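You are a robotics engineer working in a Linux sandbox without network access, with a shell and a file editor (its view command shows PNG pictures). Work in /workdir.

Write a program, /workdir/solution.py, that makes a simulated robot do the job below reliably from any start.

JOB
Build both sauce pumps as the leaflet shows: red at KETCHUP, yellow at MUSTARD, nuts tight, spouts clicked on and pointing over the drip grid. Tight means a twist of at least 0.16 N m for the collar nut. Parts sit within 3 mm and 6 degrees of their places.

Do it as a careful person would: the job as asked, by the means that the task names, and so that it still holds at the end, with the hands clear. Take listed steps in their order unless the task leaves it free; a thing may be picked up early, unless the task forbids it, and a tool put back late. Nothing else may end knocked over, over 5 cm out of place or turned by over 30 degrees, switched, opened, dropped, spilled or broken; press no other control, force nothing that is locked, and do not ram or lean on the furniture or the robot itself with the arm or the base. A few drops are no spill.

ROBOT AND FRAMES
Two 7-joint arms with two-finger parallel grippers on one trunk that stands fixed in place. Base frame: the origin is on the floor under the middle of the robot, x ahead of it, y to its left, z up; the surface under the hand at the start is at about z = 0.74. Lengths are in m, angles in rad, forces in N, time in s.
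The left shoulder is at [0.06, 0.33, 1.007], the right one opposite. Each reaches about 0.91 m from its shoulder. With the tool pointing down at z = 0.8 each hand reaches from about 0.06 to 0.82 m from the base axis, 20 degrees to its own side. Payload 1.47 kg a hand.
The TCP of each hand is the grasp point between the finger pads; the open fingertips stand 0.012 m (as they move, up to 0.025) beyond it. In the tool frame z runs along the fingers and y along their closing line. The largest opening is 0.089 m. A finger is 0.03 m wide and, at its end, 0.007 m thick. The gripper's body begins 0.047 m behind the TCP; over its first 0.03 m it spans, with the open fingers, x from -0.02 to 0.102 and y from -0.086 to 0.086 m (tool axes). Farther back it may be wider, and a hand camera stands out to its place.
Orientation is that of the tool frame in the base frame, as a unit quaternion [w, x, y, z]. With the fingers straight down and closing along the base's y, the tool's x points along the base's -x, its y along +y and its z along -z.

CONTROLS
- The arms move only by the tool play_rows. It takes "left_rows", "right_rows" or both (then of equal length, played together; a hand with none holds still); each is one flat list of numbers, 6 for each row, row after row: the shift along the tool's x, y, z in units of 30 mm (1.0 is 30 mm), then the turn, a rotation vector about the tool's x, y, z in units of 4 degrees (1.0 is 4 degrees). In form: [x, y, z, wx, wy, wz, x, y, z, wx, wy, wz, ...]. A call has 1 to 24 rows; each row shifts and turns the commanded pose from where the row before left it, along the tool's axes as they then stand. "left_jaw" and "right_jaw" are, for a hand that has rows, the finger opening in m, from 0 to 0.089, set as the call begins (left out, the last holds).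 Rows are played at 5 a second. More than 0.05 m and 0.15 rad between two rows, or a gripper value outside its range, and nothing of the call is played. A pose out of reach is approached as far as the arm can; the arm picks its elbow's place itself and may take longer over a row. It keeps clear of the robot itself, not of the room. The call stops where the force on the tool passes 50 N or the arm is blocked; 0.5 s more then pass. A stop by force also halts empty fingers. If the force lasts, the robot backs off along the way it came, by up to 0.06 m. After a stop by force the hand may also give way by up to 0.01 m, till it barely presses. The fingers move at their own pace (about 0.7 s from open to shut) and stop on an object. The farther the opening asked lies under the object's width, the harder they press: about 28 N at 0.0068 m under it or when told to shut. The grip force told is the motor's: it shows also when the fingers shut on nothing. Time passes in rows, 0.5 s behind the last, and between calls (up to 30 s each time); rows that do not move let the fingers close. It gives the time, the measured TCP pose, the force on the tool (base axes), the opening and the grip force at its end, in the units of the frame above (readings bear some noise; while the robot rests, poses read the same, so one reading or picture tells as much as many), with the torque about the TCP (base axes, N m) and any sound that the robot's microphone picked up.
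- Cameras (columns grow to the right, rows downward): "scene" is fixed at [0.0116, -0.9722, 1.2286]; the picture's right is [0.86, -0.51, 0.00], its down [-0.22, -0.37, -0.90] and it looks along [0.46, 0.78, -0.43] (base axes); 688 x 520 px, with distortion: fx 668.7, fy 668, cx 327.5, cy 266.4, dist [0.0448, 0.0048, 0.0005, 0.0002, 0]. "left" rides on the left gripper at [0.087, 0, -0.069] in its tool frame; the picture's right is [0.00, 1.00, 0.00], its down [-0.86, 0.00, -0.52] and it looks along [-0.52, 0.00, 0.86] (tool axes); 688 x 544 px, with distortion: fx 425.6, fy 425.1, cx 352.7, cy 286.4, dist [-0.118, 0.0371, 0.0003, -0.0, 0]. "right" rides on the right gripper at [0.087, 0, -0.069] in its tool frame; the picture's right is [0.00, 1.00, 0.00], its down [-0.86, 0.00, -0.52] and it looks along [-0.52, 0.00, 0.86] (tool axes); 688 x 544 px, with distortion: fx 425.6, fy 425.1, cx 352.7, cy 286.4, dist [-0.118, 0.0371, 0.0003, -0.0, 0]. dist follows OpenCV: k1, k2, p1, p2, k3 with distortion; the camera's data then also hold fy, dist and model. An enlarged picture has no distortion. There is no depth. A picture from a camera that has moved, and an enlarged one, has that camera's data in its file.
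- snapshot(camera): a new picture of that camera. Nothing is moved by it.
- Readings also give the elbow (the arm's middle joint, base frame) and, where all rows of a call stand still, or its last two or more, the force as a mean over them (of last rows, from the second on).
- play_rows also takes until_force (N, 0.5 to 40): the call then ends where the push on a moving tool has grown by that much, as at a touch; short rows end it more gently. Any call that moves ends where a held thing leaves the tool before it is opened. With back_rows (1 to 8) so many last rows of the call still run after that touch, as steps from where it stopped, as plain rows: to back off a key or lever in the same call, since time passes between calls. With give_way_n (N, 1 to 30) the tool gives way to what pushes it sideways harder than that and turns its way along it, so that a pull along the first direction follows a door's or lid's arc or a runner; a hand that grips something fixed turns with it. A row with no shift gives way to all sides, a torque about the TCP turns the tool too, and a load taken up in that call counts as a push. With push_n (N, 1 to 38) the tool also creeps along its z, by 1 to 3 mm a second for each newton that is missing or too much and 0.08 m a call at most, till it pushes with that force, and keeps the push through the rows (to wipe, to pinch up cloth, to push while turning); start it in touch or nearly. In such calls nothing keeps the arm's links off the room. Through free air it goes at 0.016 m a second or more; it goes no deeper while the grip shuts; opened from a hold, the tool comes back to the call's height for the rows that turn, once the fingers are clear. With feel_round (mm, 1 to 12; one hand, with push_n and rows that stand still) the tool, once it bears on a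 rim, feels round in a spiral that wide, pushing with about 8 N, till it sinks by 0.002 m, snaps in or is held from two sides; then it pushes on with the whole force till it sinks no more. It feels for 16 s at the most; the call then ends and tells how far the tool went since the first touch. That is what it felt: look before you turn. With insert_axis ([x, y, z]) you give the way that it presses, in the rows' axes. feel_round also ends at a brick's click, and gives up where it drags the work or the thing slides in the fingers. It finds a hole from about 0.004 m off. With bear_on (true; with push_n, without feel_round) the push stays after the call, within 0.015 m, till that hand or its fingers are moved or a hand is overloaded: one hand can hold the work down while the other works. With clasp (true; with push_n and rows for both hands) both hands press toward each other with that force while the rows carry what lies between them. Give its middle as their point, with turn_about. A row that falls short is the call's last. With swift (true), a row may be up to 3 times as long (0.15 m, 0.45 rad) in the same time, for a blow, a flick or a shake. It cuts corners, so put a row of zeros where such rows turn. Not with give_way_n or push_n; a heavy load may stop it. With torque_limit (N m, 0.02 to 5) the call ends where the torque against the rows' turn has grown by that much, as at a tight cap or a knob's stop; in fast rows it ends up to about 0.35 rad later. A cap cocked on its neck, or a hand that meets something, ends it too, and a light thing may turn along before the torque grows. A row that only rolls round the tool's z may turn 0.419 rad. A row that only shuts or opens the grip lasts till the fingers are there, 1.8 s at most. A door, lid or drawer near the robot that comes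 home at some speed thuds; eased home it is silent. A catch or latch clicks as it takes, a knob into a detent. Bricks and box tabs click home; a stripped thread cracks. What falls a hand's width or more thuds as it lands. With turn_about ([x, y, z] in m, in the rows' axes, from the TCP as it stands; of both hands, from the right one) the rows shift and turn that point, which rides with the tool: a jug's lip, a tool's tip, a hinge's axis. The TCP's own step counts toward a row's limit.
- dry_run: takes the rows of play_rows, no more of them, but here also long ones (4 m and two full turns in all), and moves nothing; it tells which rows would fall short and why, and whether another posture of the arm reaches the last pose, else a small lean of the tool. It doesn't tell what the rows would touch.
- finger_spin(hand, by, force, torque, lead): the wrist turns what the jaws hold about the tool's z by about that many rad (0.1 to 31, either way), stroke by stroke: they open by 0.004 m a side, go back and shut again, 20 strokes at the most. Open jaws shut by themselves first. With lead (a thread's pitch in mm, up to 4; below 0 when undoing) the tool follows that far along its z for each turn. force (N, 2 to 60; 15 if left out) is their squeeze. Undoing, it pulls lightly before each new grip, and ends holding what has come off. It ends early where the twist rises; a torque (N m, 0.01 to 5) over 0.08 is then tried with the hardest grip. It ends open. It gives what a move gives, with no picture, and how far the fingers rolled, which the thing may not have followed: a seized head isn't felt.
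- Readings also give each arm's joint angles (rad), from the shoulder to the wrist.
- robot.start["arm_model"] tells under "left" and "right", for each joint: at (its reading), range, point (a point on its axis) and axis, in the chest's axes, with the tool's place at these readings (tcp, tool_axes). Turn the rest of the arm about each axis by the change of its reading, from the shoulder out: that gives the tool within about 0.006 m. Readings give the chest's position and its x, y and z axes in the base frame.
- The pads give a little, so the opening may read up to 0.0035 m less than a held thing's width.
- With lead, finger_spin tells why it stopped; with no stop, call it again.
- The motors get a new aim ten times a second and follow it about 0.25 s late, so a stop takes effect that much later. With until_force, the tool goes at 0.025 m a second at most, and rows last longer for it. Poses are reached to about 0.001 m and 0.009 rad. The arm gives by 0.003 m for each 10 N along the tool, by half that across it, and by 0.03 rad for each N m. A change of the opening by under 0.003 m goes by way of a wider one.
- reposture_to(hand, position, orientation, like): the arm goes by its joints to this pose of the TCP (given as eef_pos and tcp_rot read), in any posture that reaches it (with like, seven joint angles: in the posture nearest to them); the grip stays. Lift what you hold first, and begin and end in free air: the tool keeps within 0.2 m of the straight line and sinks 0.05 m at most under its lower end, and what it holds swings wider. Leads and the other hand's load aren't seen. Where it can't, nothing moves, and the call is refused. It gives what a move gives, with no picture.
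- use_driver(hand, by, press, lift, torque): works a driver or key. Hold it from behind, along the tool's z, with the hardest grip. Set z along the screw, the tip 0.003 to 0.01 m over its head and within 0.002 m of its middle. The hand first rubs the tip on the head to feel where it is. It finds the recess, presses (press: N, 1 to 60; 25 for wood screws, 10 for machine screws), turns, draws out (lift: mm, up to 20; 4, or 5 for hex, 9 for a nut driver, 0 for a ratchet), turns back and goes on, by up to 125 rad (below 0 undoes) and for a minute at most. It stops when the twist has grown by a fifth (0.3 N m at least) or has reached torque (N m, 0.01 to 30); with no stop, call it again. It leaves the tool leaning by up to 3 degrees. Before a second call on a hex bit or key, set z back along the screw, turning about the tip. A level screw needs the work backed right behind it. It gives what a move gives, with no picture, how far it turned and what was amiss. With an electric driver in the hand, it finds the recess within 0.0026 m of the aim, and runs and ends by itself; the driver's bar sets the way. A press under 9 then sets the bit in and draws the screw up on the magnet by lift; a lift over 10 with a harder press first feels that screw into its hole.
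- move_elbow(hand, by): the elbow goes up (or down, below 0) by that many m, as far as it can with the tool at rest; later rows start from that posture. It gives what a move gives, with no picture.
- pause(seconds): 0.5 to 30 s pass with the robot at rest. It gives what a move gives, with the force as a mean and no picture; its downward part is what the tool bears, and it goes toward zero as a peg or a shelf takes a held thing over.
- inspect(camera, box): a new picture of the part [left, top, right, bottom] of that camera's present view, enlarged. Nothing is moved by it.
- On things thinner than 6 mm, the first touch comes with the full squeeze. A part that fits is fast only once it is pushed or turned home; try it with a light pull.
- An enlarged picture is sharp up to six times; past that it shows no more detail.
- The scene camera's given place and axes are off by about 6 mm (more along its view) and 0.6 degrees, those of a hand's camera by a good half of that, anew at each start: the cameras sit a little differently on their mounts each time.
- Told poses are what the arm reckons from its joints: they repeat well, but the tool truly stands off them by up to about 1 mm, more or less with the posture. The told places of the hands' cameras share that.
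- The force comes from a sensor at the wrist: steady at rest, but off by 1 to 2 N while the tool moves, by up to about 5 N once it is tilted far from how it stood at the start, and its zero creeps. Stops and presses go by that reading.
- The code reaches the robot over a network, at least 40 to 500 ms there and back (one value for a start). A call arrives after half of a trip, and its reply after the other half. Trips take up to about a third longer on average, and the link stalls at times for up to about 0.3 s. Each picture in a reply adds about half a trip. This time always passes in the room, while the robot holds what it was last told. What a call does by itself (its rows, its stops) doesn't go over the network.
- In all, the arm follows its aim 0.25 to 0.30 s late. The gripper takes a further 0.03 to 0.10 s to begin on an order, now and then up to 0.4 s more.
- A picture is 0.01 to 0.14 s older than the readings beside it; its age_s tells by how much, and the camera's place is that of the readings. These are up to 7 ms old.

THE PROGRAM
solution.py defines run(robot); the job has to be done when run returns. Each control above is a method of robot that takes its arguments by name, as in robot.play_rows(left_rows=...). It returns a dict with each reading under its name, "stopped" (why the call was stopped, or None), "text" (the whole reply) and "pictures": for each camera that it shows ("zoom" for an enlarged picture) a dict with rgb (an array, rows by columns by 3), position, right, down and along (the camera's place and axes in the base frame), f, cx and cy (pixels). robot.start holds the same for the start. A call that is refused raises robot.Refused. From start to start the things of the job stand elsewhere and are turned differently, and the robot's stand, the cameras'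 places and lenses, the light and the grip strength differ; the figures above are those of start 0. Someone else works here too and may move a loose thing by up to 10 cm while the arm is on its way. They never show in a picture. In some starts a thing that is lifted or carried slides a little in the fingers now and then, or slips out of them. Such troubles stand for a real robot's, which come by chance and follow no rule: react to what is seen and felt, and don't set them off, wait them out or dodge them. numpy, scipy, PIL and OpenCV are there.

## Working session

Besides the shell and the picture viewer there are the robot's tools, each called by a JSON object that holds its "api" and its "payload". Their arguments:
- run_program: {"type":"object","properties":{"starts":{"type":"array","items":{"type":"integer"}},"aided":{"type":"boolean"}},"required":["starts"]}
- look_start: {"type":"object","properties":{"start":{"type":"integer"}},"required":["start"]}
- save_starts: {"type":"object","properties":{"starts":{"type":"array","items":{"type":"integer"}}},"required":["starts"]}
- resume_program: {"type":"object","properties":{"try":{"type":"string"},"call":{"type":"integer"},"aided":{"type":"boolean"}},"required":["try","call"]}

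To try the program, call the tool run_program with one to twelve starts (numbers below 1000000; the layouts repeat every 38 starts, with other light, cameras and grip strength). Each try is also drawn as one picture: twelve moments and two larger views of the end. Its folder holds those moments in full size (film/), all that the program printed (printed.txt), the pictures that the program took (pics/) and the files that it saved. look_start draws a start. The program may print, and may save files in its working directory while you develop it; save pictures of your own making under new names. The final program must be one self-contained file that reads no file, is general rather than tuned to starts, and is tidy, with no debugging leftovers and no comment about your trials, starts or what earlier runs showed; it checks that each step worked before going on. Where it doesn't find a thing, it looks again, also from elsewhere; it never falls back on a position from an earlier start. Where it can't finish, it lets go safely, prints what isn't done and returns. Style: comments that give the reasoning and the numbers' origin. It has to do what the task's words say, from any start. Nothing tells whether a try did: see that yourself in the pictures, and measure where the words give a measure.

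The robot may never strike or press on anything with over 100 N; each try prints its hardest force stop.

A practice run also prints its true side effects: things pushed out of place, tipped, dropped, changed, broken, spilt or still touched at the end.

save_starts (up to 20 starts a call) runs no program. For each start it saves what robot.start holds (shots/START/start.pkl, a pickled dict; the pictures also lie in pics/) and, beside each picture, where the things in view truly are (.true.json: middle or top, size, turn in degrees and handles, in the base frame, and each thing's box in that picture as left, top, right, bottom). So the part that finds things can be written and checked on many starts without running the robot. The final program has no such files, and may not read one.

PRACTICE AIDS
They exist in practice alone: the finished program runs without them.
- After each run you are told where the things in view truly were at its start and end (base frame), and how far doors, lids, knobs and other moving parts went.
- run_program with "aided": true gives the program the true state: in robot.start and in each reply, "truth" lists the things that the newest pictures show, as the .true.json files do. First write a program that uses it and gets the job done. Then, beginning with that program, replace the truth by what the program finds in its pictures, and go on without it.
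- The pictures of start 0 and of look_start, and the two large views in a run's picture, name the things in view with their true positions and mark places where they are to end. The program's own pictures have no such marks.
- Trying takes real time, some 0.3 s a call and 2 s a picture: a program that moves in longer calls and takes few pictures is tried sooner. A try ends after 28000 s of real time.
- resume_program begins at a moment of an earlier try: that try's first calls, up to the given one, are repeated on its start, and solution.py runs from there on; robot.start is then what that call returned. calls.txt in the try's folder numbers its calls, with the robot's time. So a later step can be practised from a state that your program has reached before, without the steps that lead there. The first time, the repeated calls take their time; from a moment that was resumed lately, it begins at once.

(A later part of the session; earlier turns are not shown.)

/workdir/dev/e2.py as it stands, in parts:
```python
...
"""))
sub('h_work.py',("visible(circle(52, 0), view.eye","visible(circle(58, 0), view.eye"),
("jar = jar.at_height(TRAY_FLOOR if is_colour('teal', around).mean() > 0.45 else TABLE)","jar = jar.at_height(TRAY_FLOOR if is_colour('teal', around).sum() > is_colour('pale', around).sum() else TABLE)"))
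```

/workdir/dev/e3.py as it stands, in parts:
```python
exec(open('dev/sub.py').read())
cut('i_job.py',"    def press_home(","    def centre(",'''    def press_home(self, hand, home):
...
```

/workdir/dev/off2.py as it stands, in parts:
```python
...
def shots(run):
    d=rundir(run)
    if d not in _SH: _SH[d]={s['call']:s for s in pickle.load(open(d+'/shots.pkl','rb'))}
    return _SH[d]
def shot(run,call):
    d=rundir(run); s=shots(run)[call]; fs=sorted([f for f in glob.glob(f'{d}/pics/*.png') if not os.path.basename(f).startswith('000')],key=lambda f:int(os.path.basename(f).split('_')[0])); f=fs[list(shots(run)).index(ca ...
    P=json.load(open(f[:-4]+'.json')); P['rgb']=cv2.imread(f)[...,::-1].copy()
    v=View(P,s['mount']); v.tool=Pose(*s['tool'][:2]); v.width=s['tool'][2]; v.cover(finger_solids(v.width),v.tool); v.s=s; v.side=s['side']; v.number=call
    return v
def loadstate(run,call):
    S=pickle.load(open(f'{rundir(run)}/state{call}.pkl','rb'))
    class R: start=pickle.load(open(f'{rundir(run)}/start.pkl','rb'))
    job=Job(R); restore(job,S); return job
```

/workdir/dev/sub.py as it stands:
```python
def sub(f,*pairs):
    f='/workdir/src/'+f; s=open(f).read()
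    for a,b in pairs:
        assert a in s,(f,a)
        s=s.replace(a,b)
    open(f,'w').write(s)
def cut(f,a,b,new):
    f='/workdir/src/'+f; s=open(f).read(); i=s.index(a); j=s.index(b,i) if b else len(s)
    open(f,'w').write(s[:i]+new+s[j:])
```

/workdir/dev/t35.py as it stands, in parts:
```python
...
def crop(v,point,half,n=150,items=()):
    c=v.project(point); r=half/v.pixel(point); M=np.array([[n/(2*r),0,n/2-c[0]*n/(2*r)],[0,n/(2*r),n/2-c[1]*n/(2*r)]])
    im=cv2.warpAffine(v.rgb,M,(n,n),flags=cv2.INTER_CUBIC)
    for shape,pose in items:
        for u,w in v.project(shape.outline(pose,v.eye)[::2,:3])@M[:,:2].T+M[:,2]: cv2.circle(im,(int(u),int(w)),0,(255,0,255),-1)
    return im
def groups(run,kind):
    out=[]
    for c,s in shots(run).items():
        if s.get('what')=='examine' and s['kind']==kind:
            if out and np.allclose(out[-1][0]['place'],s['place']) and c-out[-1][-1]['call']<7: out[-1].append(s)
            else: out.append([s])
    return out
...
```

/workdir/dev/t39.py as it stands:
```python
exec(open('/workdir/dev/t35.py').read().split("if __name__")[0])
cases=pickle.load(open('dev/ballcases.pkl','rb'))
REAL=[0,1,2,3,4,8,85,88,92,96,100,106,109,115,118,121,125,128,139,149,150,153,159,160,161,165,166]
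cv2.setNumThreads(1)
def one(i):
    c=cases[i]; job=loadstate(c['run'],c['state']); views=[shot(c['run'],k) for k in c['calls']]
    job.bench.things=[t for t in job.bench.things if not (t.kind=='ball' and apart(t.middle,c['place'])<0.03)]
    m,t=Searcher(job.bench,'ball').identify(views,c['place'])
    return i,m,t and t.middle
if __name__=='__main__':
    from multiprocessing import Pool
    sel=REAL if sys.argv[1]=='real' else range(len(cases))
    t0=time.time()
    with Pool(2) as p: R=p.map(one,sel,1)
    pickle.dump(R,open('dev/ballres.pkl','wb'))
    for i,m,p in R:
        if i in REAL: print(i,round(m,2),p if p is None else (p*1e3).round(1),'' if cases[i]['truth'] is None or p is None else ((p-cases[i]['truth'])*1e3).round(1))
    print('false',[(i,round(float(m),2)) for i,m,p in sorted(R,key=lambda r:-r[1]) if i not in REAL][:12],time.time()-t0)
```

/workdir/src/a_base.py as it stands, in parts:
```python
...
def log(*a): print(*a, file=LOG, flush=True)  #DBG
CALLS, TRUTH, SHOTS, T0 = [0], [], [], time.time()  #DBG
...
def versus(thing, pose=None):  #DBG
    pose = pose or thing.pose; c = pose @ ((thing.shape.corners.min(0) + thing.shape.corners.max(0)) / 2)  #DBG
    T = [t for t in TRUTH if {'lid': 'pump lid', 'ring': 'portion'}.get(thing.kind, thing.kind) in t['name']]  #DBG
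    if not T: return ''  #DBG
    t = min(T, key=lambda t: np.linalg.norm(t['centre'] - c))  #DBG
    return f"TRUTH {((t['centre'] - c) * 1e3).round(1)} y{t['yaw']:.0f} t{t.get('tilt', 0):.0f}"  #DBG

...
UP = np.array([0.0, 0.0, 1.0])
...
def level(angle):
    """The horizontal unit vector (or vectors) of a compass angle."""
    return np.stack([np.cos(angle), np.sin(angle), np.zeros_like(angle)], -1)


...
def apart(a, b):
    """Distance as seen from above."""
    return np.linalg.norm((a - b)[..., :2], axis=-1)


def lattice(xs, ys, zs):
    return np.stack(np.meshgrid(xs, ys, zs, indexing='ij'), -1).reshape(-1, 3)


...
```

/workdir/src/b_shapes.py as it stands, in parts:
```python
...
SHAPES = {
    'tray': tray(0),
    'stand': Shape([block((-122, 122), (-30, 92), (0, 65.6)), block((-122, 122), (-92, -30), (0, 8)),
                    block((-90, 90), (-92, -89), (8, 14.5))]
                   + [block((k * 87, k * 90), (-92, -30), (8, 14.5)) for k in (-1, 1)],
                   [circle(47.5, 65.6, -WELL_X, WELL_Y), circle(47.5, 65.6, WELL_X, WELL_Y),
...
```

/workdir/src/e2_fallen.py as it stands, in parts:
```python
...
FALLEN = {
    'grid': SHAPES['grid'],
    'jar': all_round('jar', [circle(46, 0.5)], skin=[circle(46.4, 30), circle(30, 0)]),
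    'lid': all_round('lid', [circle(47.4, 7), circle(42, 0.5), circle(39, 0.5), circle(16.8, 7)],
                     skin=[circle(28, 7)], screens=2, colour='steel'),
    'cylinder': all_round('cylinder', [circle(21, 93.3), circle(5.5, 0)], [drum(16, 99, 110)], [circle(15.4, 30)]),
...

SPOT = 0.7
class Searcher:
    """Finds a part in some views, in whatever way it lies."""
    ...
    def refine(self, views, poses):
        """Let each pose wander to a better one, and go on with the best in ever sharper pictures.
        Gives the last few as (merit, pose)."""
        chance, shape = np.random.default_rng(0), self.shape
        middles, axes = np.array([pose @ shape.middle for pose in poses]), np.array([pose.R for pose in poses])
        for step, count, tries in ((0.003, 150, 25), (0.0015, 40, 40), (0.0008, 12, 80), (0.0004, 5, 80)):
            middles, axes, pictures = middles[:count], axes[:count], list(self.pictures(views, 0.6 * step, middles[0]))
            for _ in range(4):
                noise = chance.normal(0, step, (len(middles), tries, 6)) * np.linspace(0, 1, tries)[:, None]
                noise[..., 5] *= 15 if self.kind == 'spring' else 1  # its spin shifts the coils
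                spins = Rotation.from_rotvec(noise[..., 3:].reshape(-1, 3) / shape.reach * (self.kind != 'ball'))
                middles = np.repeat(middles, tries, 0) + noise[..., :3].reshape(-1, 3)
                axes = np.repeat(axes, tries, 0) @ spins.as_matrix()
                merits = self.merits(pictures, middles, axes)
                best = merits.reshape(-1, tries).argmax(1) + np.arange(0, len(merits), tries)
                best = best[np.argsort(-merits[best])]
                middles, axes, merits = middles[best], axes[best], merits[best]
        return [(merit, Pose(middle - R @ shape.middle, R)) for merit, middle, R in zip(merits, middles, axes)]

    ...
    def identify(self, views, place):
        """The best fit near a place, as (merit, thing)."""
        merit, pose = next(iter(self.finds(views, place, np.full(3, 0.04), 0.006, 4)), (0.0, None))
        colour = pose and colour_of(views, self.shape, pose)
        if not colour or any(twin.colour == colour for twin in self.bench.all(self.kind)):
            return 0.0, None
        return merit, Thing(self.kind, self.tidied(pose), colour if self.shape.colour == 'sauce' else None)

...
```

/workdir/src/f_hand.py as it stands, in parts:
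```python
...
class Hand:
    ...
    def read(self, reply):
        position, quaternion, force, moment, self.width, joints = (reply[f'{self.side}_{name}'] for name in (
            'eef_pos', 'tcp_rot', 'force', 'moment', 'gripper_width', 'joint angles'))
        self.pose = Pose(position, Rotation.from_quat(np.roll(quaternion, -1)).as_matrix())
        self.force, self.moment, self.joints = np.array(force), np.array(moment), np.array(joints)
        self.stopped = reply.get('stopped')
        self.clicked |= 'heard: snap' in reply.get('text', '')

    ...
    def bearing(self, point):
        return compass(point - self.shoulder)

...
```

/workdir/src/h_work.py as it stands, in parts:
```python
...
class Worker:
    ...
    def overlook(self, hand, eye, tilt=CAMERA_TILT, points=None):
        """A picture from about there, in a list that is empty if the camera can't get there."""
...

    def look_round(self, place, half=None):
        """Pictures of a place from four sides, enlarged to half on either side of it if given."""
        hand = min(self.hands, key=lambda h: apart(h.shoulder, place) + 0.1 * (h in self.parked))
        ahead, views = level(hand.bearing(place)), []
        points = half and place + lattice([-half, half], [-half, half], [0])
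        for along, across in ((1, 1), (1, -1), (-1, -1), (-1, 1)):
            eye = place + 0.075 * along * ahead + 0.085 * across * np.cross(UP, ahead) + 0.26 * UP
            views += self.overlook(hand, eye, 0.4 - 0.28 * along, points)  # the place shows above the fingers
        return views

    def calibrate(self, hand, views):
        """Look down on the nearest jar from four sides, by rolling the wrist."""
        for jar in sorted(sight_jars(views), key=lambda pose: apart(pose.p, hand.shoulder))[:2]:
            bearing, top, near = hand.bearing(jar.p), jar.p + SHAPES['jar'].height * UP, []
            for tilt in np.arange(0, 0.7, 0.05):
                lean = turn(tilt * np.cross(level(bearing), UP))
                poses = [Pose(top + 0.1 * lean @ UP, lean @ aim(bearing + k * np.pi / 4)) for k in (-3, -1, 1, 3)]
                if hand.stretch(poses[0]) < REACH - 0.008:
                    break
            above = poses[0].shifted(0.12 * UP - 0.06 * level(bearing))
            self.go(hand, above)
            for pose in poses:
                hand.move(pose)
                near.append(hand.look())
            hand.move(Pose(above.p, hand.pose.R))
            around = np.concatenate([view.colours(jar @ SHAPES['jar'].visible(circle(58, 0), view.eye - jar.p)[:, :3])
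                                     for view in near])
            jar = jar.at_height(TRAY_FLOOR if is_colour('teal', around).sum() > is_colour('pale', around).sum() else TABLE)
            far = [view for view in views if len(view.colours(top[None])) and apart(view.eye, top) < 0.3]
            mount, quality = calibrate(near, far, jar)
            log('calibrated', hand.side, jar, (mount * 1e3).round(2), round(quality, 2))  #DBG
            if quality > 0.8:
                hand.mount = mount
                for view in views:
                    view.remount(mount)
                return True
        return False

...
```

```bash
cd /workdir && python3 - <<'E'
exec(open('dev/sub.py').read())
sub('e2_fallen.py',('''        chance, shape = np.random.default_rng(0), self.shape
''','''        chance, shape, poses = np.random.default_rng(0), self.shape, poses * (1 + 20 // len(poses))
'''),('SPOT = 0.7\n',''),('SPOT *','0.7 *'))
cut('h_work.py','    def look_round(self','    def calibrate(self','''    def look_round(self, place, half=None):
        """Pictures of a place from four sides, enlarged to half on either side of it if given.
        An arm gets its camera round a place up to 0.72 m from its shoulder."""
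        hand = min(self.hands, key=lambda h: max(apart(h.shoulder, place), 0.6) + 0.03 * (h in self.parked))
        ahead, short, views = level(hand.bearing(place)), max(apart(hand.shoulder, place) - 0.72, 0), []
        points = half and place + lattice([-half, half], [-half, half], [0])
        for along, across in ((1, 1), (1, -1), (-1, -1), (-1, 1)):
            beyond = 0.075 * along - short
            eye = place + beyond * ahead + 0.085 * across * np.cross(UP, ahead) + 0.26 * UP
            views += self.overlook(hand, eye, 0.4 - np.arctan(beyond / 0.26), points)  # the place shows above the fingers
        return views

''')
E
OMP_NUM_THREADS=1 OPENBLAS_NUM_THREADS=1 timeout 560 python3 dev/t39.py all | awk '{printf "%s %s;", $1,$2} /false/ {print}'
cat > dev/t42.py <<'E'
exec(open('/workdir/dev/t35.py').read().split("if __name__")[0])
cv2.setNumThreads(1)
cases=[]
for d in sorted(glob.glob('/workdir/runs/03[5-9]*')):
    if not os.path.exists(d+'/shots.pkl'): continue
    states=sorted(int(re.findall(r'state(\d+)',f)[0]) for f in glob.glob(d+'/state*.pkl'))
    old={int(m[1]):float(m[2]) for m in re.finditer(r'examined \w+ c(\d+) (\S+)',open(d+'/log.txt').read())}
    for kind in FALLEN:
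        for g in groups(d,kind) if kind!='ball' else ():
            st=[s for s in states if s>=g[-1]['call']]
            if not st or st[0]-g[-1]['call']>3 or st[0] not in old: continue
            cases.append(dict(run=d,kind=kind,calls=[s['call'] for s in g],state=st[0],place=g[0]['place'],old=old[st[0]]))
def one(c):
    job=loadstate(c['run'],c['state']); views=[shot(c['run'],k) for k in c['calls']]; t0=time.time()
    m,t=Searcher(job.bench,c['kind']).identify(views,c['place']); TRUTH[:]=views[-1].s['truth']
    im=crop(views[min(2,len(views)-1)],t.middle if t else c['place'],SHAPES[c['kind']].reach+.012,110,[(FALLEN[c['kind']],t.pose)] if t else ())
    return dict(c,m=m,vs=t and versus(t),im=im,t=time.time()-t0)
if __name__=='__main__':
    from multiprocessing import Pool
    print(Counter(c['kind'] for c in cases),flush=True)
    with Pool(2) as p: R=p.map(one,cases,1)
    pickle.dump(R,open('dev/exres.pkl','wb')); print('done',sum(r['t'] for r in R))
E
OMP_NUM_THREADS=1 OPENBLAS_NUM_THREADS=1 nohup python3 dev/t42.py > dev/t42.out 2>&1 &
sleep 20; cat dev/t42.out
```

```text
0 0.77;1 0.0;2 0.68;3 0.75;4 0.52;8 0.55;85 0.58;88 0.58;92 0.69;96 0.56;100 0.77;106 0.78;109 0.0;115 0.44;118 0.7;121 0.65;125 0.64;128 0.67;139 0.42;149 0.8;150 0.44;153 0.0;159 0.79;160 0.65;161 0.64;165 0.8;166 0.87;false [(45,;false [(45, 0.26), (163, 0.17), (35, 0.17), (60, 0.12), (34, 0.11), (151, 0.1), (91, 0.09), (141, 0.09), (102, 0.08), (94, 0.08), (5, 0.08), (53, 0.07)] 97.6733787059784
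Counter({'spring': 52, 'lid': 41, 'plunger': 14, 'cylinder': 13, 'ring': 4, 'spout': 4, 'nut': 4, 'grid': 2, 'jar': 1})
```

```bash
cd /workdir && for s in 25 26; do echo == $s; grep -n "^NUT\|  stroke\|SETBACK\|off the well" runs/037_start$s/log.txt | cut -c1-110; done
```

```text
== 25
476:NUT right [582.8 -6.7 919.1 y129.1 t0.0] 3.3600000000000003
488:  stroke foot 0.8732 twist 0.040 [ 0.5832 -0.0078  0.8922] []
496:  stroke foot 0.8723 twist 0.040 [ 0.5838 -0.0081  0.8913] []
504:  stroke foot 0.8711 twist 0.030 [ 0.5843 -0.008   0.8901] []
512:  stroke foot 0.8699 twist 0.020 [ 0.5835 -0.0075  0.8889] []
520:  stroke foot 0.8690 twist 0.030 [ 0.5835 -0.0076  0.888 ] []
531:  stroke foot 0.8681 twist 0.049 [ 0.582  -0.0061  0.8871] []
541:  stroke foot 0.8677 twist 0.187 [ 0.5816 -0.0055  0.8867] []
551:  stroke foot 0.8677 twist 0.258 [ 0.5816 -0.0058  0.8867] []
559:  off the well [  3.    0.5 129.5]
592:NUT right [699.3 -26.7 921.6 y90.0 t11.5] 2.3800000000000003
603:  stroke foot 0.8731 twist 0.052 [ 0.6992 -0.0362  0.8921] []
610:  stroke foot 0.8726 twist 0.039 [ 0.6984 -0.0361  0.8916] []
617:  stroke foot 0.8713 twist 0.045 [ 0.6993 -0.0351  0.8903] []
624:  stroke foot 0.8711 twist 0.042 [ 0.6995 -0.0348  0.8901] []
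634:  stroke foot 0.8711 twist 0.028 [ 0.6989 -0.0338  0.8901] []
644:  stroke foot 0.8707 twist 0.029 [ 0.6992 -0.0344  0.8897] []
654:  stroke foot 0.8708 twist 0.061 [ 0.6994 -0.0341  0.8898] []
664:  stroke foot 0.8703 twist 0.014 [ 0.699  -0.0343  0.8893] []
674:  stroke foot 0.8701 twist 0.032 [ 0.6995 -0.0339  0.8891] []
684:  stroke foot 0.8696 twist 0.045 [ 0.6995 -0.0329  0.8886] []
694:  stroke foot 0.8692 twist 0.042 [ 0.6989 -0.034   0.8882] []
704:  stroke foot 0.8690 twist 0.022 [ 0.699  -0.0331  0.888 ] []
714:  stroke foot 0.8687 twist 0.029 [ 0.6979 -0.0325  0.8877] []
724:  stroke foot 0.8686 twist 0.041 [ 0.7    -0.033   0.8876] []
734:  stroke foot 0.8681 twist 0.029 [ 0.6996 -0.0333  0.8871] []
744:  stroke foot 0.8684 twist 0.052 [ 0.7    -0.0328  0.8874] []
754:  stroke foot 0.8685 twist 0.029 [ 0.6988 -0.0328  0.8875] []
764:  stroke foot 0.8688 twist 0.030 [ 0.6997 -0.0326  0.8878] []
766:SETBACK the nut does not come tight
767:NUT right [697.9 -26.8 915.4 y98.0 t11.5] 2.5200000000000005
778:  stroke foot 0.8676 twist 0.093 [ 0.6999 -0.0375  0.8866] []
788:  stroke foot 0.8676 twist 0.297 [ 0.6974 -0.0342  0.8866] []
798:  stroke foot 0.8687 twist 0.032 [ 0.6985 -0.0342  0.8877] []
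808:  stroke foot 0.8686 twist 0.030 [ 0.6989 -0.0333  0.8876] []
818:  stroke foot 0.8686 twist 0.022 [ 0.6988 -0.0343  0.8876] []
828:  stroke foot 0.8682 twist 0.047 [ 0.6991 -0.0342  0.8872] []
838:  stroke foot 0.8685 twist 0.040 [ 0.6987 -0.0321  0.8875] []
848:  stroke foot 0.8675 twist 0.239 [ 0.6983 -0.0328  0.8865] []
858:  off the well [  2.8   1.9 129.5]
1039:SETBACK the yellow spout is not where it was seen
== 26
549:NUT right [732.2 -139.4 920.5 y88.2 t5.7] 2.5200000000000005
560:  stroke foot 0.8737 twist 0.027 [ 0.7311 -0.1497  0.8927] []
567:  stroke foot 0.8729 twist 0.019 [ 0.7322 -0.1484  0.8919] []
574:  stroke foot 0.8719 twist 0.065 [ 0.7328 -0.1486  0.8909] []
581:  stroke foot 0.8711 twist 0.031 [ 0.7324 -0.1489  0.8901] []
588:  stroke foot 0.8705 twist 0.025 [ 0.7329 -0.1501  0.8895] []
595:  stroke foot 0.8699 twist 0.029 [ 0.7329 -0.1509  0.8889] []
602:  stroke foot 0.8692 twist 0.034 [ 0.733  -0.1506  0.8882] []
612:  stroke foot 0.8684 twist 0.032 [ 0.7317 -0.1478  0.8874] []
621:  stroke foot 0.8682 twist 0.226 [ 0.7316 -0.1482  0.8872] []
630:  stroke foot 0.8692 twist 0.025 [ 0.7317 -0.1508  0.8882] []
639:  stroke foot 0.8690 twist -0.006 [ 0.7302 -0.1504  0.888 ] []
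649:  stroke foot 0.8681 twist 0.212 [ 0.73   -0.1486  0.8871] []
659:  off the well [  2.3   0.6 129.5]
696:NUT right [723.5 -269.1 919.1 y102.7 t0.0] 3.3600000000000003
707:  stroke foot 0.8735 twist 0.040 [ 0.7233 -0.27    0.8925] []
715:  stroke foot 0.8723 twist 0.020 [ 0.7238 -0.2703  0.8913] []
723:  stroke foot 0.8713 twist 0.040 [ 0.7233 -0.2703  0.8903] []
731:  stroke foot 0.8704 twist 0.030 [ 0.7237 -0.2701  0.8894] []
739:  stroke foot 0.8693 twist 0.010 [ 0.7239 -0.2701  0.8883] []
750:  stroke foot 0.8689 twist 0.047 [ 0.7232 -0.2667  0.8879] []
760:  stroke foot 0.8687 twist 0.186 [ 0.7235 -0.2663  0.8877] []
770:  stroke foot 0.8684 twist 0.229 [ 0.7237 -0.2667  0.8874] []
780:  off the well [  2.1  -0.7 129.5]
```

```bash
cd /workdir && sed -n 624,644p runs/037_start25/log.txt | cut -c1-260; echo; sed -n 778,798p runs/037_start25/log.txt | cut -c1-260; echo; sed -n 612,649p runs/037_start26/log.txt | cut -c1-260; echo;  sed -n 531,551p runs/037_start25/log.txt | cut -c1-260
```

```text
  stroke foot 0.8711 twist 0.042 [ 0.6995 -0.0348  0.8901] []
    c608 1188.0 r play rows=21 [698.9 -26.7 925.6 y90.4 t11.5] w28.8 f [-0.1 -0.3 -0.2] mz0.03 q3=0.2 q7=-1.2
    c609 1189.6 r play rows=6 force=3.0 [699.0 -26.6 917.9 y90.4 t11.5] w28.8 f [-0.3 -0.4  0.7] mz0.02 q3=0.2 q7=-1.2 stopped in row 4 (right hand): the force on the tool changed by as much as was asked; the commanded pose now l
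    c610 1191.1 r play rows=3 n=12 [699.4 -26.2 917.7 y90.4 t11.4] w29.5 f [-2.5 -3.8 10.1] mz0.04 q3=0.2 q7=-1.2
    c611 1192.6 r play rows=3 n=24 [698.8 -26.2 917.4 y90.3 t11.6] w30.0 f [-4.2 -3.8 21.7] mz-0.01 q3=0.2 q7=-1.2
    c612 1194.7 r play rows=3 n=36 [697.4 -26.1 917.1 y90.2 t11.8] w30.7 f [-4.7 -4.  32.9] mz0.01 q3=0.2 q7=-1.2
    c613 1196.2 r play rows=3 n=36 [695.9 -26.2 916.8 y90.5 t12.2] w31.5 f [-2.1 -1.2 34.7] mz0.04 q3=0.2 q7=-1.2
    c614 1202.5 r play rows=24 n=36 [705.9 -28.5 917.9 y35.2 t13.5] w28.5 f [-0.9 -1.2  2.2] mz0.06 q3=-0.0 q7=-0.2 stops so far: 1 stopped in row 24 (right hand): the arm was blocked; the commanded pose is now the measured one
    c615 1203.5 r play rows=5 [706.4 -28.7 918.1 y35.3 t13.7] w28.0 f [-0.4 -0.4  0.7] mz0.04 q3=-0.0 q7=-0.2 stops so far: 1 stopped in row 1 (right hand): the held thing left the tool; the commanded pose is now the measured one
    c616 1204.7 r play rows=2 [707.1 -30.6 928.1 y35.2 t11.5] w28.0 f [-0.4 -0.4 -0.4] mz0.03 q3=-0.0 q7=-0.2 stops so far: 1
  stroke foot 0.8711 twist 0.028 [ 0.6989 -0.0338  0.8901] []
    c617 1207.6 r play rows=10 [699.2 -26.6 925.4 y89.8 t11.5] w28.0 f [-0.4 -0.4 -0.3] mz0.02 q3=0.2 q7=-1.2 stops so far: 1
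    c618 1209.2 r play rows=6 force=3.0 [698.8 -26.9 917.6 y90.3 t11.4] w28.0 f [-0.2 -0.3  0.9] mz0.03 q3=0.2 q7=-1.2 stops so far: 1 stopped in row 4 (right hand): the force on the tool changed by as much as was asked; the commanded pose now l
    c619 1210.7 r play rows=3 n=12 [700.1 -26.1 917.4 y90.2 t11.4] w28.8 f [-3.4 -3.4 10.5] mz0.02 q3=0.2 q7=-1.2 stops so far: 1
    c620 1212.2 r play rows=3 n=24 [699.0 -26.0 917.1 y90.2 t11.5] w29.3 f [-3.9 -4.  20.8] mz0.02 q3=0.2 q7=-1.2 stops so far: 1
    c621 1213.7 r play rows=3 n=36 [698.2 -25.8 916.9 y90.0 t11.7] w30.5 f [-6.2 -5.3 33.2] mz0.00 q3=0.2 q7=-1.2 stops so far: 1
    c622 1215.2 r play rows=3 n=36 [696.5 -26.1 916.7 y90.4 t12.2] w31.5 f [-1.6 -1.1 34.3] mz0.03 q3=0.2 q7=-1.2 stops so far: 1
    c623 1221.4 r play rows=24 n=36 [706.2 -29.0 917.5 y35.4 t13.4] w28.5 f [-1.3 -1.3  2.5] mz0.05 q3=-0.0 q7=-0.2 stops so far: 2 stopped in row 24 (right hand): the arm was blocked; the commanded pose is now the measured one
    c624 1222.4 r play rows=5 [707.2 -28.5 917.9 y35.4 t13.6] w28.0 f [-0.4 -0.4  0.1] mz0.04 q3=-0.0 q7=-0.2 stops so far: 2 stopped in row 1 (right hand): the held thing left the tool; the commanded pose is now the measured one
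    c625 1223.7 r play rows=2 [706.7 -30.9 928.2 y35.2 t11.5] w28.0 f [-0.3 -0.4  0.1] mz0.04 q3=-0.0 q7=-0.2 stops so far: 2
  stroke foot 0.8707 twist 0.029 [ 0.6992 -0.0344  0.8897] []

  stroke foot 0.8676 twist 0.093 [ 0.6999 -0.0375  0.8866] []
    c745 1478.3 r play rows=22 [697.2 -27.5 921.4 y97.8 t11.0] w28.0 f [-0.4 -0.4  0.1] mz0.00 q3=0.1 q7=-1.3 stops so far: 14
    c746 1480.0 r play rows=6 force=3.0 [697.6 -27.6 915.1 y97.7 t11.0] w28.0 f [-0.8 -0.4  0.6] mz0.00 q3=0.1 q7=-1.3 stops so far: 14 stopped in row 4 (right hand): the force on the tool changed by as much as was asked; the commanded pose now l
    c747 1481.5 r play rows=3 n=12 [697.6 -27.2 914.9 y97.7 t10.7] w28.5 f [-2.4 -3.6 10.1] mz0.01 q3=0.1 q7=-1.3 stops so far: 14
    c748 1482.9 r play rows=3 n=24 [696.7 -27.2 914.3 y97.8 t10.9] w29.3 f [-2.3 -4.  21.9] mz0.03 q3=0.1 q7=-1.3 stops so far: 14
    c749 1484.5 r play rows=3 n=36 [696.2 -27.3 914.0 y97.8 t11.0] w30.0 f [-5.1 -5.  33.2] mz0.03 q3=0.1 q7=-1.3 stops so far: 14
    c750 1486.0 r play rows=3 n=36 [694.9 -27.4 913.7 y98.0 t11.2] w31.2 f [-2.8 -2.5 35.3] mz0.05 q3=0.1 q7=-1.3 stops so far: 14
    c751 1491.7 r play rows=24 n=36 [703.6 -27.7 914.3 y43.6 t13.1] w30.5 f [-3.3 -0.6 34.9] mz0.28 q3=-0.1 q7=-0.4 stops so far: 14
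    c752 1493.7 r play rows=5 [704.6 -24.0 914.7 y42.8 t10.6] w28.0 f [-0.8  0.3  0.6] mz0.01 q3=-0.1 q7=-0.4 stops so far: 14 stopped in row 5 (right hand): the held thing left the tool; the commanded pose is now the measured one
    c753 1494.9 r play rows=2 [706.0 -31.1 924.9 y42.8 t11.7] w28.0 f [-0.5 -0.7 -0.2] mz0.02 q3=-0.1 q7=-0.4 stops so far: 14
  stroke foot 0.8676 twist 0.297 [ 0.6974 -0.0342  0.8866] []
    c754 1497.8 r play rows=10 [697.8 -27.4 922.0 y97.8 t11.5] w28.0 f [-0.6 -0.2 -0.2] mz0.01 q3=0.1 q7=-1.3 stops so far: 14
    c755 1499.5 r play rows=6 force=3.0 [697.6 -27.7 915.0 y97.8 t11.4] w28.5 f [-1.  -0.7  0.6] mz0.00 q3=0.1 q7=-1.3 stops so far: 14 stopped in row 4 (right hand): the force on the tool changed by as much as was asked; the commanded pose now l
    c756 1501.0 r play rows=3 n=12 [698.2 -27.0 914.7 y97.7 t11.4] w28.8 f [-3.4 -3.1 10.2] mz0.00 q3=0.1 q7=-1.3 stops so far: 14
    c757 1502.4 r play rows=3 n=24 [697.0 -27.2 914.3 y97.9 t11.4] w29.3 f [-3.9 -3.3 21.5] mz0.03 q3=0.1 q7=-1.3 stops so far: 14
    c758 1503.9 r play rows=3 n=36 [696.1 -27.1 914.1 y98.0 t11.3] w30.7 f [-5.2 -5.5 33.4] mz0.04 q3=0.1 q7=-1.3 stops so far: 14
    c759 1505.4 r play rows=3 n=36 [694.2 -27.5 913.7 y98.2 t11.7] w31.5 f [-2.5 -1.8 35.2] mz0.06 q3=0.1 q7=-1.3 stops so far: 14
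    c760 1511.6 r play rows=24 n=36 [704.5 -27.7 915.5 y43.9 t13.4] w28.0 f [-0.4 -1.4  2.3] mz0.05 q3=-0.1 q7=-0.4 stops so far: 15 stopped in row 24 (right hand): the arm was blocked; the commanded pose is now the measured one
    c761 1512.6 r play rows=5 [704.6 -27.4 915.5 y43.8 t13.6] w28.0 f [-0.9 -0.8  0.6] mz0.04 q3=-0.1 q7=-0.4 stops so far: 15 stopped in row 1 (right hand): the held thing left the tool; the commanded pose is now the measured one
    c762 1513.9 r play rows=2 [706.2 -30.8 924.4 y43.1 t11.5] w28.0 f [-0.8 -0.6 -0.2] mz0.02 q3=-0.1 q7=-0.4 stops so far: 15
  stroke foot 0.8687 twist 0.032 [ 0.6985 -0.0342  0.8877] []

  stroke foot 0.8684 twist 0.032 [ 0.7317 -0.1478  0.8874] []
    c604 990.1 r play rows=10 [732.4 -139.4 922.0 y88.0 t5.8] w28.1 f [ 0.1 -1.2 -0.2] mz0.00 q3=0.2 q7=-1.2
    c605 991.4 r play rows=6 force=3.0 [732.3 -139.3 914.8 y87.9 t5.8] w28.1 f [-0.4 -0.3  0.6] mz-0.02 q3=0.2 q7=-1.2 stopped in row 4 (right hand): the force on the tool changed by as much as was asked; the commanded pose now l
    c606 992.6 r play rows=3 n=12 [732.4 -138.9 914.5 y87.9 t5.6] w28.1 f [-0.9 -1.7 10.2] mz-0.02 q3=0.2 q7=-1.2
    c607 993.8 r play rows=3 n=24 [732.3 -138.7 914.3 y87.8 t5.5] w28.8 f [-3.3 -3.6 21.3] mz-0.03 q3=0.2 q7=-1.2
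    c608 995.0 r play rows=3 n=36 [731.7 -138.6 913.8 y87.8 t5.6] w30.0 f [-5.4 -3.2 33.2] mz-0.05 q3=0.2 q7=-1.2
    c609 996.3 r play rows=3 n=36 [729.9 -138.5 913.4 y88.0 t5.9] w31.6 f [-1.9 -1.2 34.7] mz-0.01 q3=0.2 q7=-1.2
    c610 1001.8 r play rows=24 n=36 [740.9 -141.5 914.0 y34.0 t7.8] w30.4 f [-0.1  0.4 36. ] mz0.21 q3=0.0 q7=-0.3
    c611 1003.4 r play rows=5 [742.3 -141.5 914.4 y33.3 t5.7] w28.1 f [-0.7 -0.6  2.5] mz0.02 q3=0.0 q7=-0.3
  stroke foot 0.8682 twist 0.226 [ 0.7316 -0.1482  0.8872] []
    c612 1004.4 r play rows=10 [742.2 -144.4 918.4 y33.9 t5.9] w28.1 f [-1.1  0.   0.9] mz-0.03 q3=0.0 q7=-0.3 stopped in row 3 (right hand): the held thing left the tool; the commanded pose is now the measured one
    c613 1005.9 r play rows=9 force=3.0 [739.3 -142.7 914.4 y50.0 t5.9] w28.1 f [-0.8 -0.3  1.2] mz0.00 q3=0.1 q7=-0.6 stopped in row 4 (right hand): the force on the tool changed by as much as was asked; the commanded pose now l
    c614 1007.1 r play rows=3 n=12 [740.5 -142.6 914.3 y49.9 t6.0] w28.4 f [-3.2 -1.1 10.1] mz-0.01 q3=0.1 q7=-0.6
    c615 1008.3 r play rows=3 n=24 [740.3 -142.4 914.2 y49.9 t6.3] w28.8 f [-5.5 -3.  20.4] mz0.01 q3=0.1 q7=-0.6
    c616 1009.5 r play rows=3 n=36 [739.6 -141.9 914.0 y50.0 t6.8] w30.4 f [-5.  -4.6 32.3] mz0.00 q3=0.1 q7=-0.6
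    c617 1010.7 r play rows=3 n=36 [738.5 -141.2 913.8 y50.0 t7.3] w31.2 f [ 0.4 -2.4 34.2] mz0.02 q3=0.1 q7=-0.6
    c618 1012.6 r play rows=24 n=36 [740.5 -143.0 914.9 y38.6 t7.3] w28.1 f [-1.1 -1.7  3.6] mz0.01 q3=0.0 q7=-0.4 stops so far: 1, the hardest at 50 N stopped in row 7 (right hand): the force on the tool passed its limit at 50 N (the readings are from after t
    c619 1014.2 r play rows=5 [749.1 -147.4 948.0 y33.2 t5.8] w28.1 f [-0.2 -0.6 -0.1] mz0.00 q3=0.0 q7=-0.3 stops so far: 1, the hardest at 50 N
  stroke foot 0.8692 twist 0.025 [ 0.7317 -0.1508  0.8882] []
    c620 1016.8 r play rows=10 [732.3 -139.1 922.2 y88.2 t5.8] w28.1 f [-0.4 -0.2  0.2] mz-0.01 q3=0.2 q7=-1.2 stops so far: 1, the hardest at 50 N
    c621 1018.2 r play rows=6 force=3.0 [732.0 -139.1 914.5 y88.2 t5.8] w28.1 f [-0.2 -0.2  0.7] mz-0.01 q3=0.2 q7=-1.2 stops so far: 1, the hardest at 50 N stopped in row 4 (right hand): the force on the tool changed by as much as was asked; the commanded pos
    c622 1019.5 r play rows=3 n=12 [732.4 -138.9 914.3 y88.1 t5.7] w28.8 f [-3.3 -1.8 10.2] mz-0.02 q3=0.2 q7=-1.2 stops so far: 1, the hardest at 50 N
    c623 1020.7 r play rows=3 n=24 [731.3 -138.8 914.0 y88.3 t5.9] w29.1 f [-4.6 -1.6 21.3] mz-0.02 q3=0.2 q7=-1.2 stops so far: 1, the hardest at 50 N
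    c624 1021.9 r play rows=3 n=36 [730.1 -138.9 913.8 y88.1 t5.9] w30.8 f [-4.4 -2.  33. ] mz-0.02 q3=0.2 q7=-1.2 stops so far: 1, the hardest at 50 N
    c625 1023.1 r play rows=3 n=36 [728.7 -138.6 913.6 y88.3 t6.2] w32.0 f [-3.1 -1.2 35.2] mz-0.02 q3=0.2 q7=-1.2 stops so far: 1, the hardest at 50 N
    c626 1025.6 r play rows=24 n=36 [733.4 -138.6 914.4 y71.1 t6.5] w28.4 f [-0.1 -1.   3.4] mz-0.01 q3=0.2 q7=-1.0 stops so far: 2, the hardest at 50 N stopped in row 10 (right hand): the force on the tool passed its limit at 50 N (the readings are from after
    c627 1027.8 r play rows=8 [741.6 -144.4 948.7 y33.0 t6.1] w28.1 f [-0.3  0.   0.4] mz-0.02 q3=0.0 q7=-0.3 stops so far: 2, the hardest at 50 N
  stroke foot 0.8690 twist -0.006 [ 0.7302 -0.1504  0.888 ] []
    c628 1030.4 r play rows=10 [731.6 -139.9 922.4 y88.1 t5.4] w28.1 f [-0.5 -0.3  0. ] mz-0.01 q3=0.2 q7=-1.2 stops so far: 2, the hardest at 50 N
    c629 1031.8 r play rows=6 force=3.0 [732.0 -139.7 914.6 y88.1 t5.4] w28.1 f [-0.8 -0.6  1. ] mz-0.02 q3=0.2 q7=-1.2 stops so far: 2, the hardest at 50 N stopped in row 4 (right hand): the force on the tool changed by as much as was asked; the commanded pos
    c630 1033.0 r play rows=3 n=12 [732.2 -139.5 914.4 y88.0 t5.2] w28.4 f [-3.8 -2.  11. ] mz-0.04 q3=0.2 q7=-1.2 stops so far: 2, the hardest at 50 N
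    c631 1034.3 r play rows=3 n=24 [731.3 -139.8 913.8 y88.0 t5.4] w29.6 f [-4.3 -1.8 21.3] mz-0.04 q3=0.2 q7=-1.2 stops so far: 2, the hardest at 50 N
    c632 1035.5 r play rows=3 n=36 [730.5 -139.4 913.3 y88.0 t5.5] w30.8 f [-4.4 -2.1 33.4] mz-0.03 q3=0.2 q7=-1.2 stops so far: 2, the hardest at 50 N
    c633 1036.7 r play rows=3 n=36 [729.3 -139.5 913.1 y88.2 t5.7] w31.6 f [-1.2 -0.5 33.9] mz-0.02 q3=0.2 q7=-1.2 stops so far: 2, the hardest at 50 N
    c634 1042.1 r play rows=24 n=36 [739.5 -141.7 913.8 y34.0 t7.3] w30.0 f [-0.9  1.7 35.1] mz0.18 q3=0.0 q7=-0.3 stops so far: 2, the hardest at 50 N
    c635 1044.0 r play rows=5 [741.8 -141.9 914.5 y33.3 t5.5] w28.1 f [-0.3 -0.1  0.9] mz-0.02 q3=0.0 q7=-0.3 stops so far: 2, the hardest at 50 N stopped in row 5 (right hand): the held thing left the tool; the commanded pose is now the measured one
    c636 1045.0 r play rows=2 [742.2 -145.4 924.7 y33.3 t5.6] w28.1 f [-0.5 -0.3  0.2] mz-0.01 q3=0.0 q7=-0.3 stops so far: 2, the hardest at 50 N
  stroke foot 0.8681 twist 0.212 [ 0.73   -0.1486  0.8871] []

  stroke foot 0.8681 twist 0.049 [ 0.582  -0.0061  0.8871] []
    c522 1013.3 r play rows=10 [583.4 -6.2 919.7 y129.4 t0.5] w28.0 f [-0.2 -0.2  0.1] mz0.03 q3=0.3 q7=-1.6
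    c523 1014.9 r play rows=6 force=3.0 [583.4 -6.2 912.9 y129.3 t0.5] w28.0 f [ 0.  -0.3  1. ] mz0.03 q3=0.3 q7=-1.6 stopped in row 4 (right hand): the force on the tool changed by as much as was asked; the commanded pose now l
    c524 1016.4 r play rows=3 n=12 [583.9 -5.8 912.8 y129.3 t0.5] w29.3 f [-3.4 -3.  11.6] mz0.02 q3=0.3 q7=-1.6
    c525 1017.9 r play rows=3 n=24 [583.1 -6.5 912.6 y129.3 t1.0] w29.3 f [-3.8 -2.4 21.7] mz0.03 q3=0.3 q7=-1.6
    c526 1019.4 r play rows=3 n=36 [582.1 -7.3 912.1 y129.3 t1.2] w30.7 f [-5.3 -4.5 34.9] mz0.02 q3=0.3 q7=-1.6
    c527 1020.9 r play rows=3 n=36 [580.6 -8.3 911.9 y129.3 t2.1] w31.5 f [-1.  -1.5 33.8] mz0.02 q3=0.3 q7=-1.6
    c528 1026.5 r play rows=24 n=36 [580.6 -5.9 911.6 y74.8 t2.4] w31.2 f [-0.9  2.1 36.3] mz0.22 q3=0.2 q7=-0.7
    c529 1028.7 r play rows=5 [583.3 -6.2 913.7 y74.3 t0.2] w28.0 f [-0.1 -0.3  0.2] mz0.03 q3=0.2 q7=-0.7 stopped in row 5 (right hand): the held thing left the tool; the commanded pose is now the measured one
    c530 1030.0 r play rows=2 [583.1 -6.6 923.1 y74.3 t0.3] w28.0 f [-0.4 -0.2  0.1] mz0.02 q3=0.2 q7=-0.7
  stroke foot 0.8677 twist 0.187 [ 0.5816 -0.0055  0.8867] []
    c531 1032.9 r play rows=10 [582.8 -7.1 920.5 y128.9 t0.4] w28.0 f [-0.2 -0.1  0.3] mz0.02 q3=0.3 q7=-1.6
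    c532 1034.5 r play rows=6 force=3.0 [583.1 -6.8 912.6 y128.8 t0.2] w28.0 f [ 0.1 -0.1  1. ] mz0.03 q3=0.3 q7=-1.6 stopped in row 4 (right hand): the force on the tool changed by as much as was asked; the commanded pose now l
    c533 1036.0 r play rows=3 n=12 [583.5 -6.5 912.5 y129.2 t0.2] w28.8 f [-3.  -2.4 12.3] mz0.01 q3=0.3 q7=-1.6
    c534 1037.5 r play rows=3 n=24 [583.1 -6.9 912.4 y129.3 t0.4] w29.3 f [-2.8 -1.9 21.7] mz0.00 q3=0.3 q7=-1.6
    c535 1039.0 r play rows=3 n=36 [582.6 -7.0 911.9 y129.2 t0.8] w30.5 f [-4.7 -4.  34.3] mz0.00 q3=0.3 q7=-1.6
    c536 1040.5 r play rows=3 n=36 [581.0 -8.6 911.5 y129.2 t1.8] w31.5 f [-2.  -1.6 35.4] mz0.01 q3=0.3 q7=-1.6
    c537 1046.2 r play rows=24 n=36 [580.7 -5.9 911.7 y74.7 t2.1] w30.7 f [-2.2  1.8 36.2] mz0.28 q3=0.2 q7=-0.7
    c538 1048.2 r play rows=5 [582.0 -7.6 913.0 y74.3 t0.2] w28.0 f [-0.5 -0.2  0.1] mz0.03 q3=0.2 q7=-0.7 stopped in row 5 (right hand): the held thing left the tool; the commanded pose is now the measured one
    c539 1049.4 r play rows=2 [582.8 -7.0 922.8 y74.3 t0.2] w28.0 f [ 0.  -0.3 -0.1] mz0.03 q3=0.2 q7=-0.7
  stroke foot 0.8677 twist 0.258 [ 0.5816 -0.0058  0.8867] []
```

```bash
cd /workdir && for d in runs/036* runs/037*; do awk -v d=${d:5} '/^NUT/ {printf "\n%s %s %s %s sw%.1f:", d,$2,$3,$7,$8} /^  stroke/ {printf " %.1f/%.2f", $3*1000-860, $5}' $d/log.txt; done; echo; ls runs/037_start25/state*; grep "^STEP tight" runs/037_start2[56]/log.txt; cat dev/t42.out; cat dev/x3.py | head -30
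```

```text
036_start12 right [520.9 t0.0] sw3.4: 13.9/0.02 13.0/0.02 11.8/0.04 11.5/0.01 10.2/0.02 10.1/0.04 9.7/0.03 9.3/0.04 9.2/0.03 8.6/0.06 8.6/0.27 8.6/0.02 8.4/0.29
036_start12 right [638.7 t0.0] sw3.4: 13.7/0.03 12.7/0.05 11.5/0.04 10.8/0.02 9.7/0.01 9.2/0.08 8.8/0.29 8.6/0.24
036_start14 left [623.6 t0.0] sw3.4: 12.8/0.03 11.7/0.04 10.6/0.02 9.6/0.02 8.6/0.02 7.8/0.04 7.6/0.13 7.5/0.26 7.5/0.29
036_start14 right [630.9 t0.0] sw3.4: 13.5/0.02 12.6/0.04 11.3/0.03 10.4/0.02 9.4/0.03 8.6/0.04 8.4/0.13 8.2/0.25 8.2/0.24
036_start8 left [592.0 t0.0] sw3.4: 13.9/-0.05 12.6/0.04 11.4/0.05 10.5/0.01 9.2/0.03 8.9/0.03 8.3/0.16 8.4/0.21 8.2/0.31
036_start8 right [593.0 t0.0] sw3.4: 14.2/0.02 12.8/0.03 11.9/0.01 10.8/0.02 9.6/0.02 9.2/0.08 8.7/0.23 8.6/0.27
037_start20 right [649.7 t0.0] sw3.4: 13.8/0.02 12.7/0.03 11.5/0.03 10.6/0.02 9.7/0.05 8.8/0.04 8.6/0.27 8.2/0.25
037_start20 right [528.9 t0.0] sw3.4: 13.8/0.03 12.8/0.04 11.6/0.02 10.5/0.02 9.3/0.03 8.8/0.05 8.7/0.19 8.5/0.24
037_start21 right [622.1 t0.0] sw3.4: 13.8/0.02 12.6/0.01 11.7/0.04 10.4/0.01 9.3/0.03 8.9/0.04 8.4/0.21 8.4/0.28
037_start21 right [617.1 t0.0] sw3.4: 13.8/0.03 12.5/0.03 11.7/0.02 10.4/0.04 9.2/0.03 8.8/0.04 8.6/0.18 8.3/0.24 8.3/0.28
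037_start23 right [506.4 t0.0] sw3.4: 13.5/0.02 12.5/0.05 11.1/0.01 10.2/0.02 9.1/0.02 8.5/0.04 8.0/0.16 8.1/0.26 8.3/0.26
037_start23 right [496.2 t0.0] sw3.4: 13.4/-0.00 12.1/0.03 11.4/0.05 10.2/0.04 9.2/0.01 8.4/0.03 8.1/0.19 8.2/0.24
037_start24 right [641.5 t0.0] sw3.4: 14.4/0.05 13.3/0.04 12.2/0.03 11.3/0.03 10.1/0.04 9.5/0.05 9.6/0.07 9.4/0.27 9.3/0.28
037_start24 right [521.4 t0.0] sw3.4: 14.2/0.03 13.3/0.01 12.4/0.04 11.3/0.01 10.1/0.03 9.6/0.07 9.0/0.29 9.1/0.27
037_start25 right [582.8 t0.0] sw3.4: 13.2/0.04 12.3/0.04 11.1/0.03 9.9/0.02 9.0/0.03 8.1/0.05 7.7/0.19 7.7/0.26
037_start25 right [699.3 t11.5] sw2.4: 13.1/0.05 12.6/0.04 11.3/0.04 11.1/0.04 11.1/0.03 10.7/0.03 10.8/0.06 10.3/0.01 10.1/0.03 9.6/0.04 9.2/0.04 9.0/0.02 8.7/0.03 8.6/0.04 8.1/0.03 8.4/0.05 8.5/0.03 8.8/0.03
037_start25 right [697.9 t11.5] sw2.5: 7.6/0.09 7.6/0.30 8.7/0.03 8.6/0.03 8.6/0.02 8.2/0.05 8.5/0.04 7.5/0.24
037_start26 right [732.2 t5.7] sw2.5: 13.7/0.03 12.9/0.02 11.9/0.07 11.1/0.03 10.5/0.03 9.9/0.03 9.2/0.03 8.4/0.03 8.2/0.23 9.2/0.03 9.0/-0.01 8.1/0.21
037_start26 right [723.5 t0.0] sw3.4: 13.5/0.04 12.3/0.02 11.3/0.04 10.4/0.03 9.3/0.01 8.9/0.05 8.7/0.19 8.4/0.23
runs/037_start25/state1017.pkl
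runs/037_start25/state1030.pkl
runs/037_start25/state108.pkl
runs/037_start25/state138.pkl
runs/037_start25/state166.pkl
runs/037_start25/state194.pkl
runs/037_start25/state224.pkl
runs/037_start25/state257.pkl
runs/037_start25/state289.pkl
runs/037_start25/state312.pkl
runs/037_start25/state335.pkl
runs/037_start25/state358.pkl
runs/037_start25/state383.pkl
runs/037_start25/state411.pkl
runs/037_start25/state440.pkl
runs/037_start25/state472.pkl
runs/037_start25/state548.pkl
runs/037_start25/state579.pkl
runs/037_start25/state78.pkl
runs/037_start25/state816.pkl
runs/037_start25/state848.pkl
runs/037_start25/state927.pkl
runs/037_start25/state958.pkl
runs/037_start25/log.txt:STEP tight nut red c472 cpu 82 wall 1231
runs/037_start25/log.txt:STEP tight nut yellow c579 cpu 88 wall 1596
runs/037_start26/log.txt:STEP tight nut red c548 cpu 108 wall 1248
runs/037_start26/log.txt:STEP tight nut yellow c675 cpu 114 wall 1676
Counter({'spring': 52, 'lid': 41, 'plunger': 14, 'cylinder': 13, 'ring': 4, 'spout': 4, 'nut': 4, 'grid': 2, 'jar': 1})

def toss(self, kind, chance, tilt):
    for thing in self.loose(kind):
        route = self.planner.route(thing, Place(thing.pose), None, 0.3)
        if route: break
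    else: return
    measure, memorise = self.measure, self.memorise
    self.measure = lambda *a: True; self.memorise = lambda *a: 0
    try: self.pick(thing, route)
    finally: self.measure, self.memorise = measure, memorise
    hand = route.hand; room = self.planner.room(hand, route.opening)
    for _ in range(300):
        s = chance.uniform(0.1, 1.0); p = thing.pose.p + s * (self.stand.pose.p - thing.pose.p) + chance.normal(0, 0.03, 3) * [1, 1, 0]
        R = turn(tilt * level(chance.uniform(0, 6.3))) @ aim(hand.bearing(p) + chance.uniform(-1.5, 1.5))
        poses = [Pose(np.r_[p[:2], z], R) for z in np.arange(0.77, 1.0, 0.01)]
        goal = next((g for g in poses if room(g) > 0.025), None)
        if goal and hand.reaches(goal) and hand.posture(goal) is not None and p[0] > 0.42: break
    self.go(hand, goal)
    log('DROP', thing, hand.pose @ hand.hold)
    p = (hand.pose @ hand.hold).p; hand.thing = None
    hand.follow([], min(route.opening + 0.015, 0.089), still=3)
    hand.move(hand.target.shifted(0.12 * UP))
    return kind, p

def build(self):
    self.take_stock(); self.read_labels()
    seed = int(self.stand.pose.p[0] * 1e3); chance = np.random.default_rng(seed)
    def attempt(f, *a):
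        try: return f(*a)
        except Setback as s:
```

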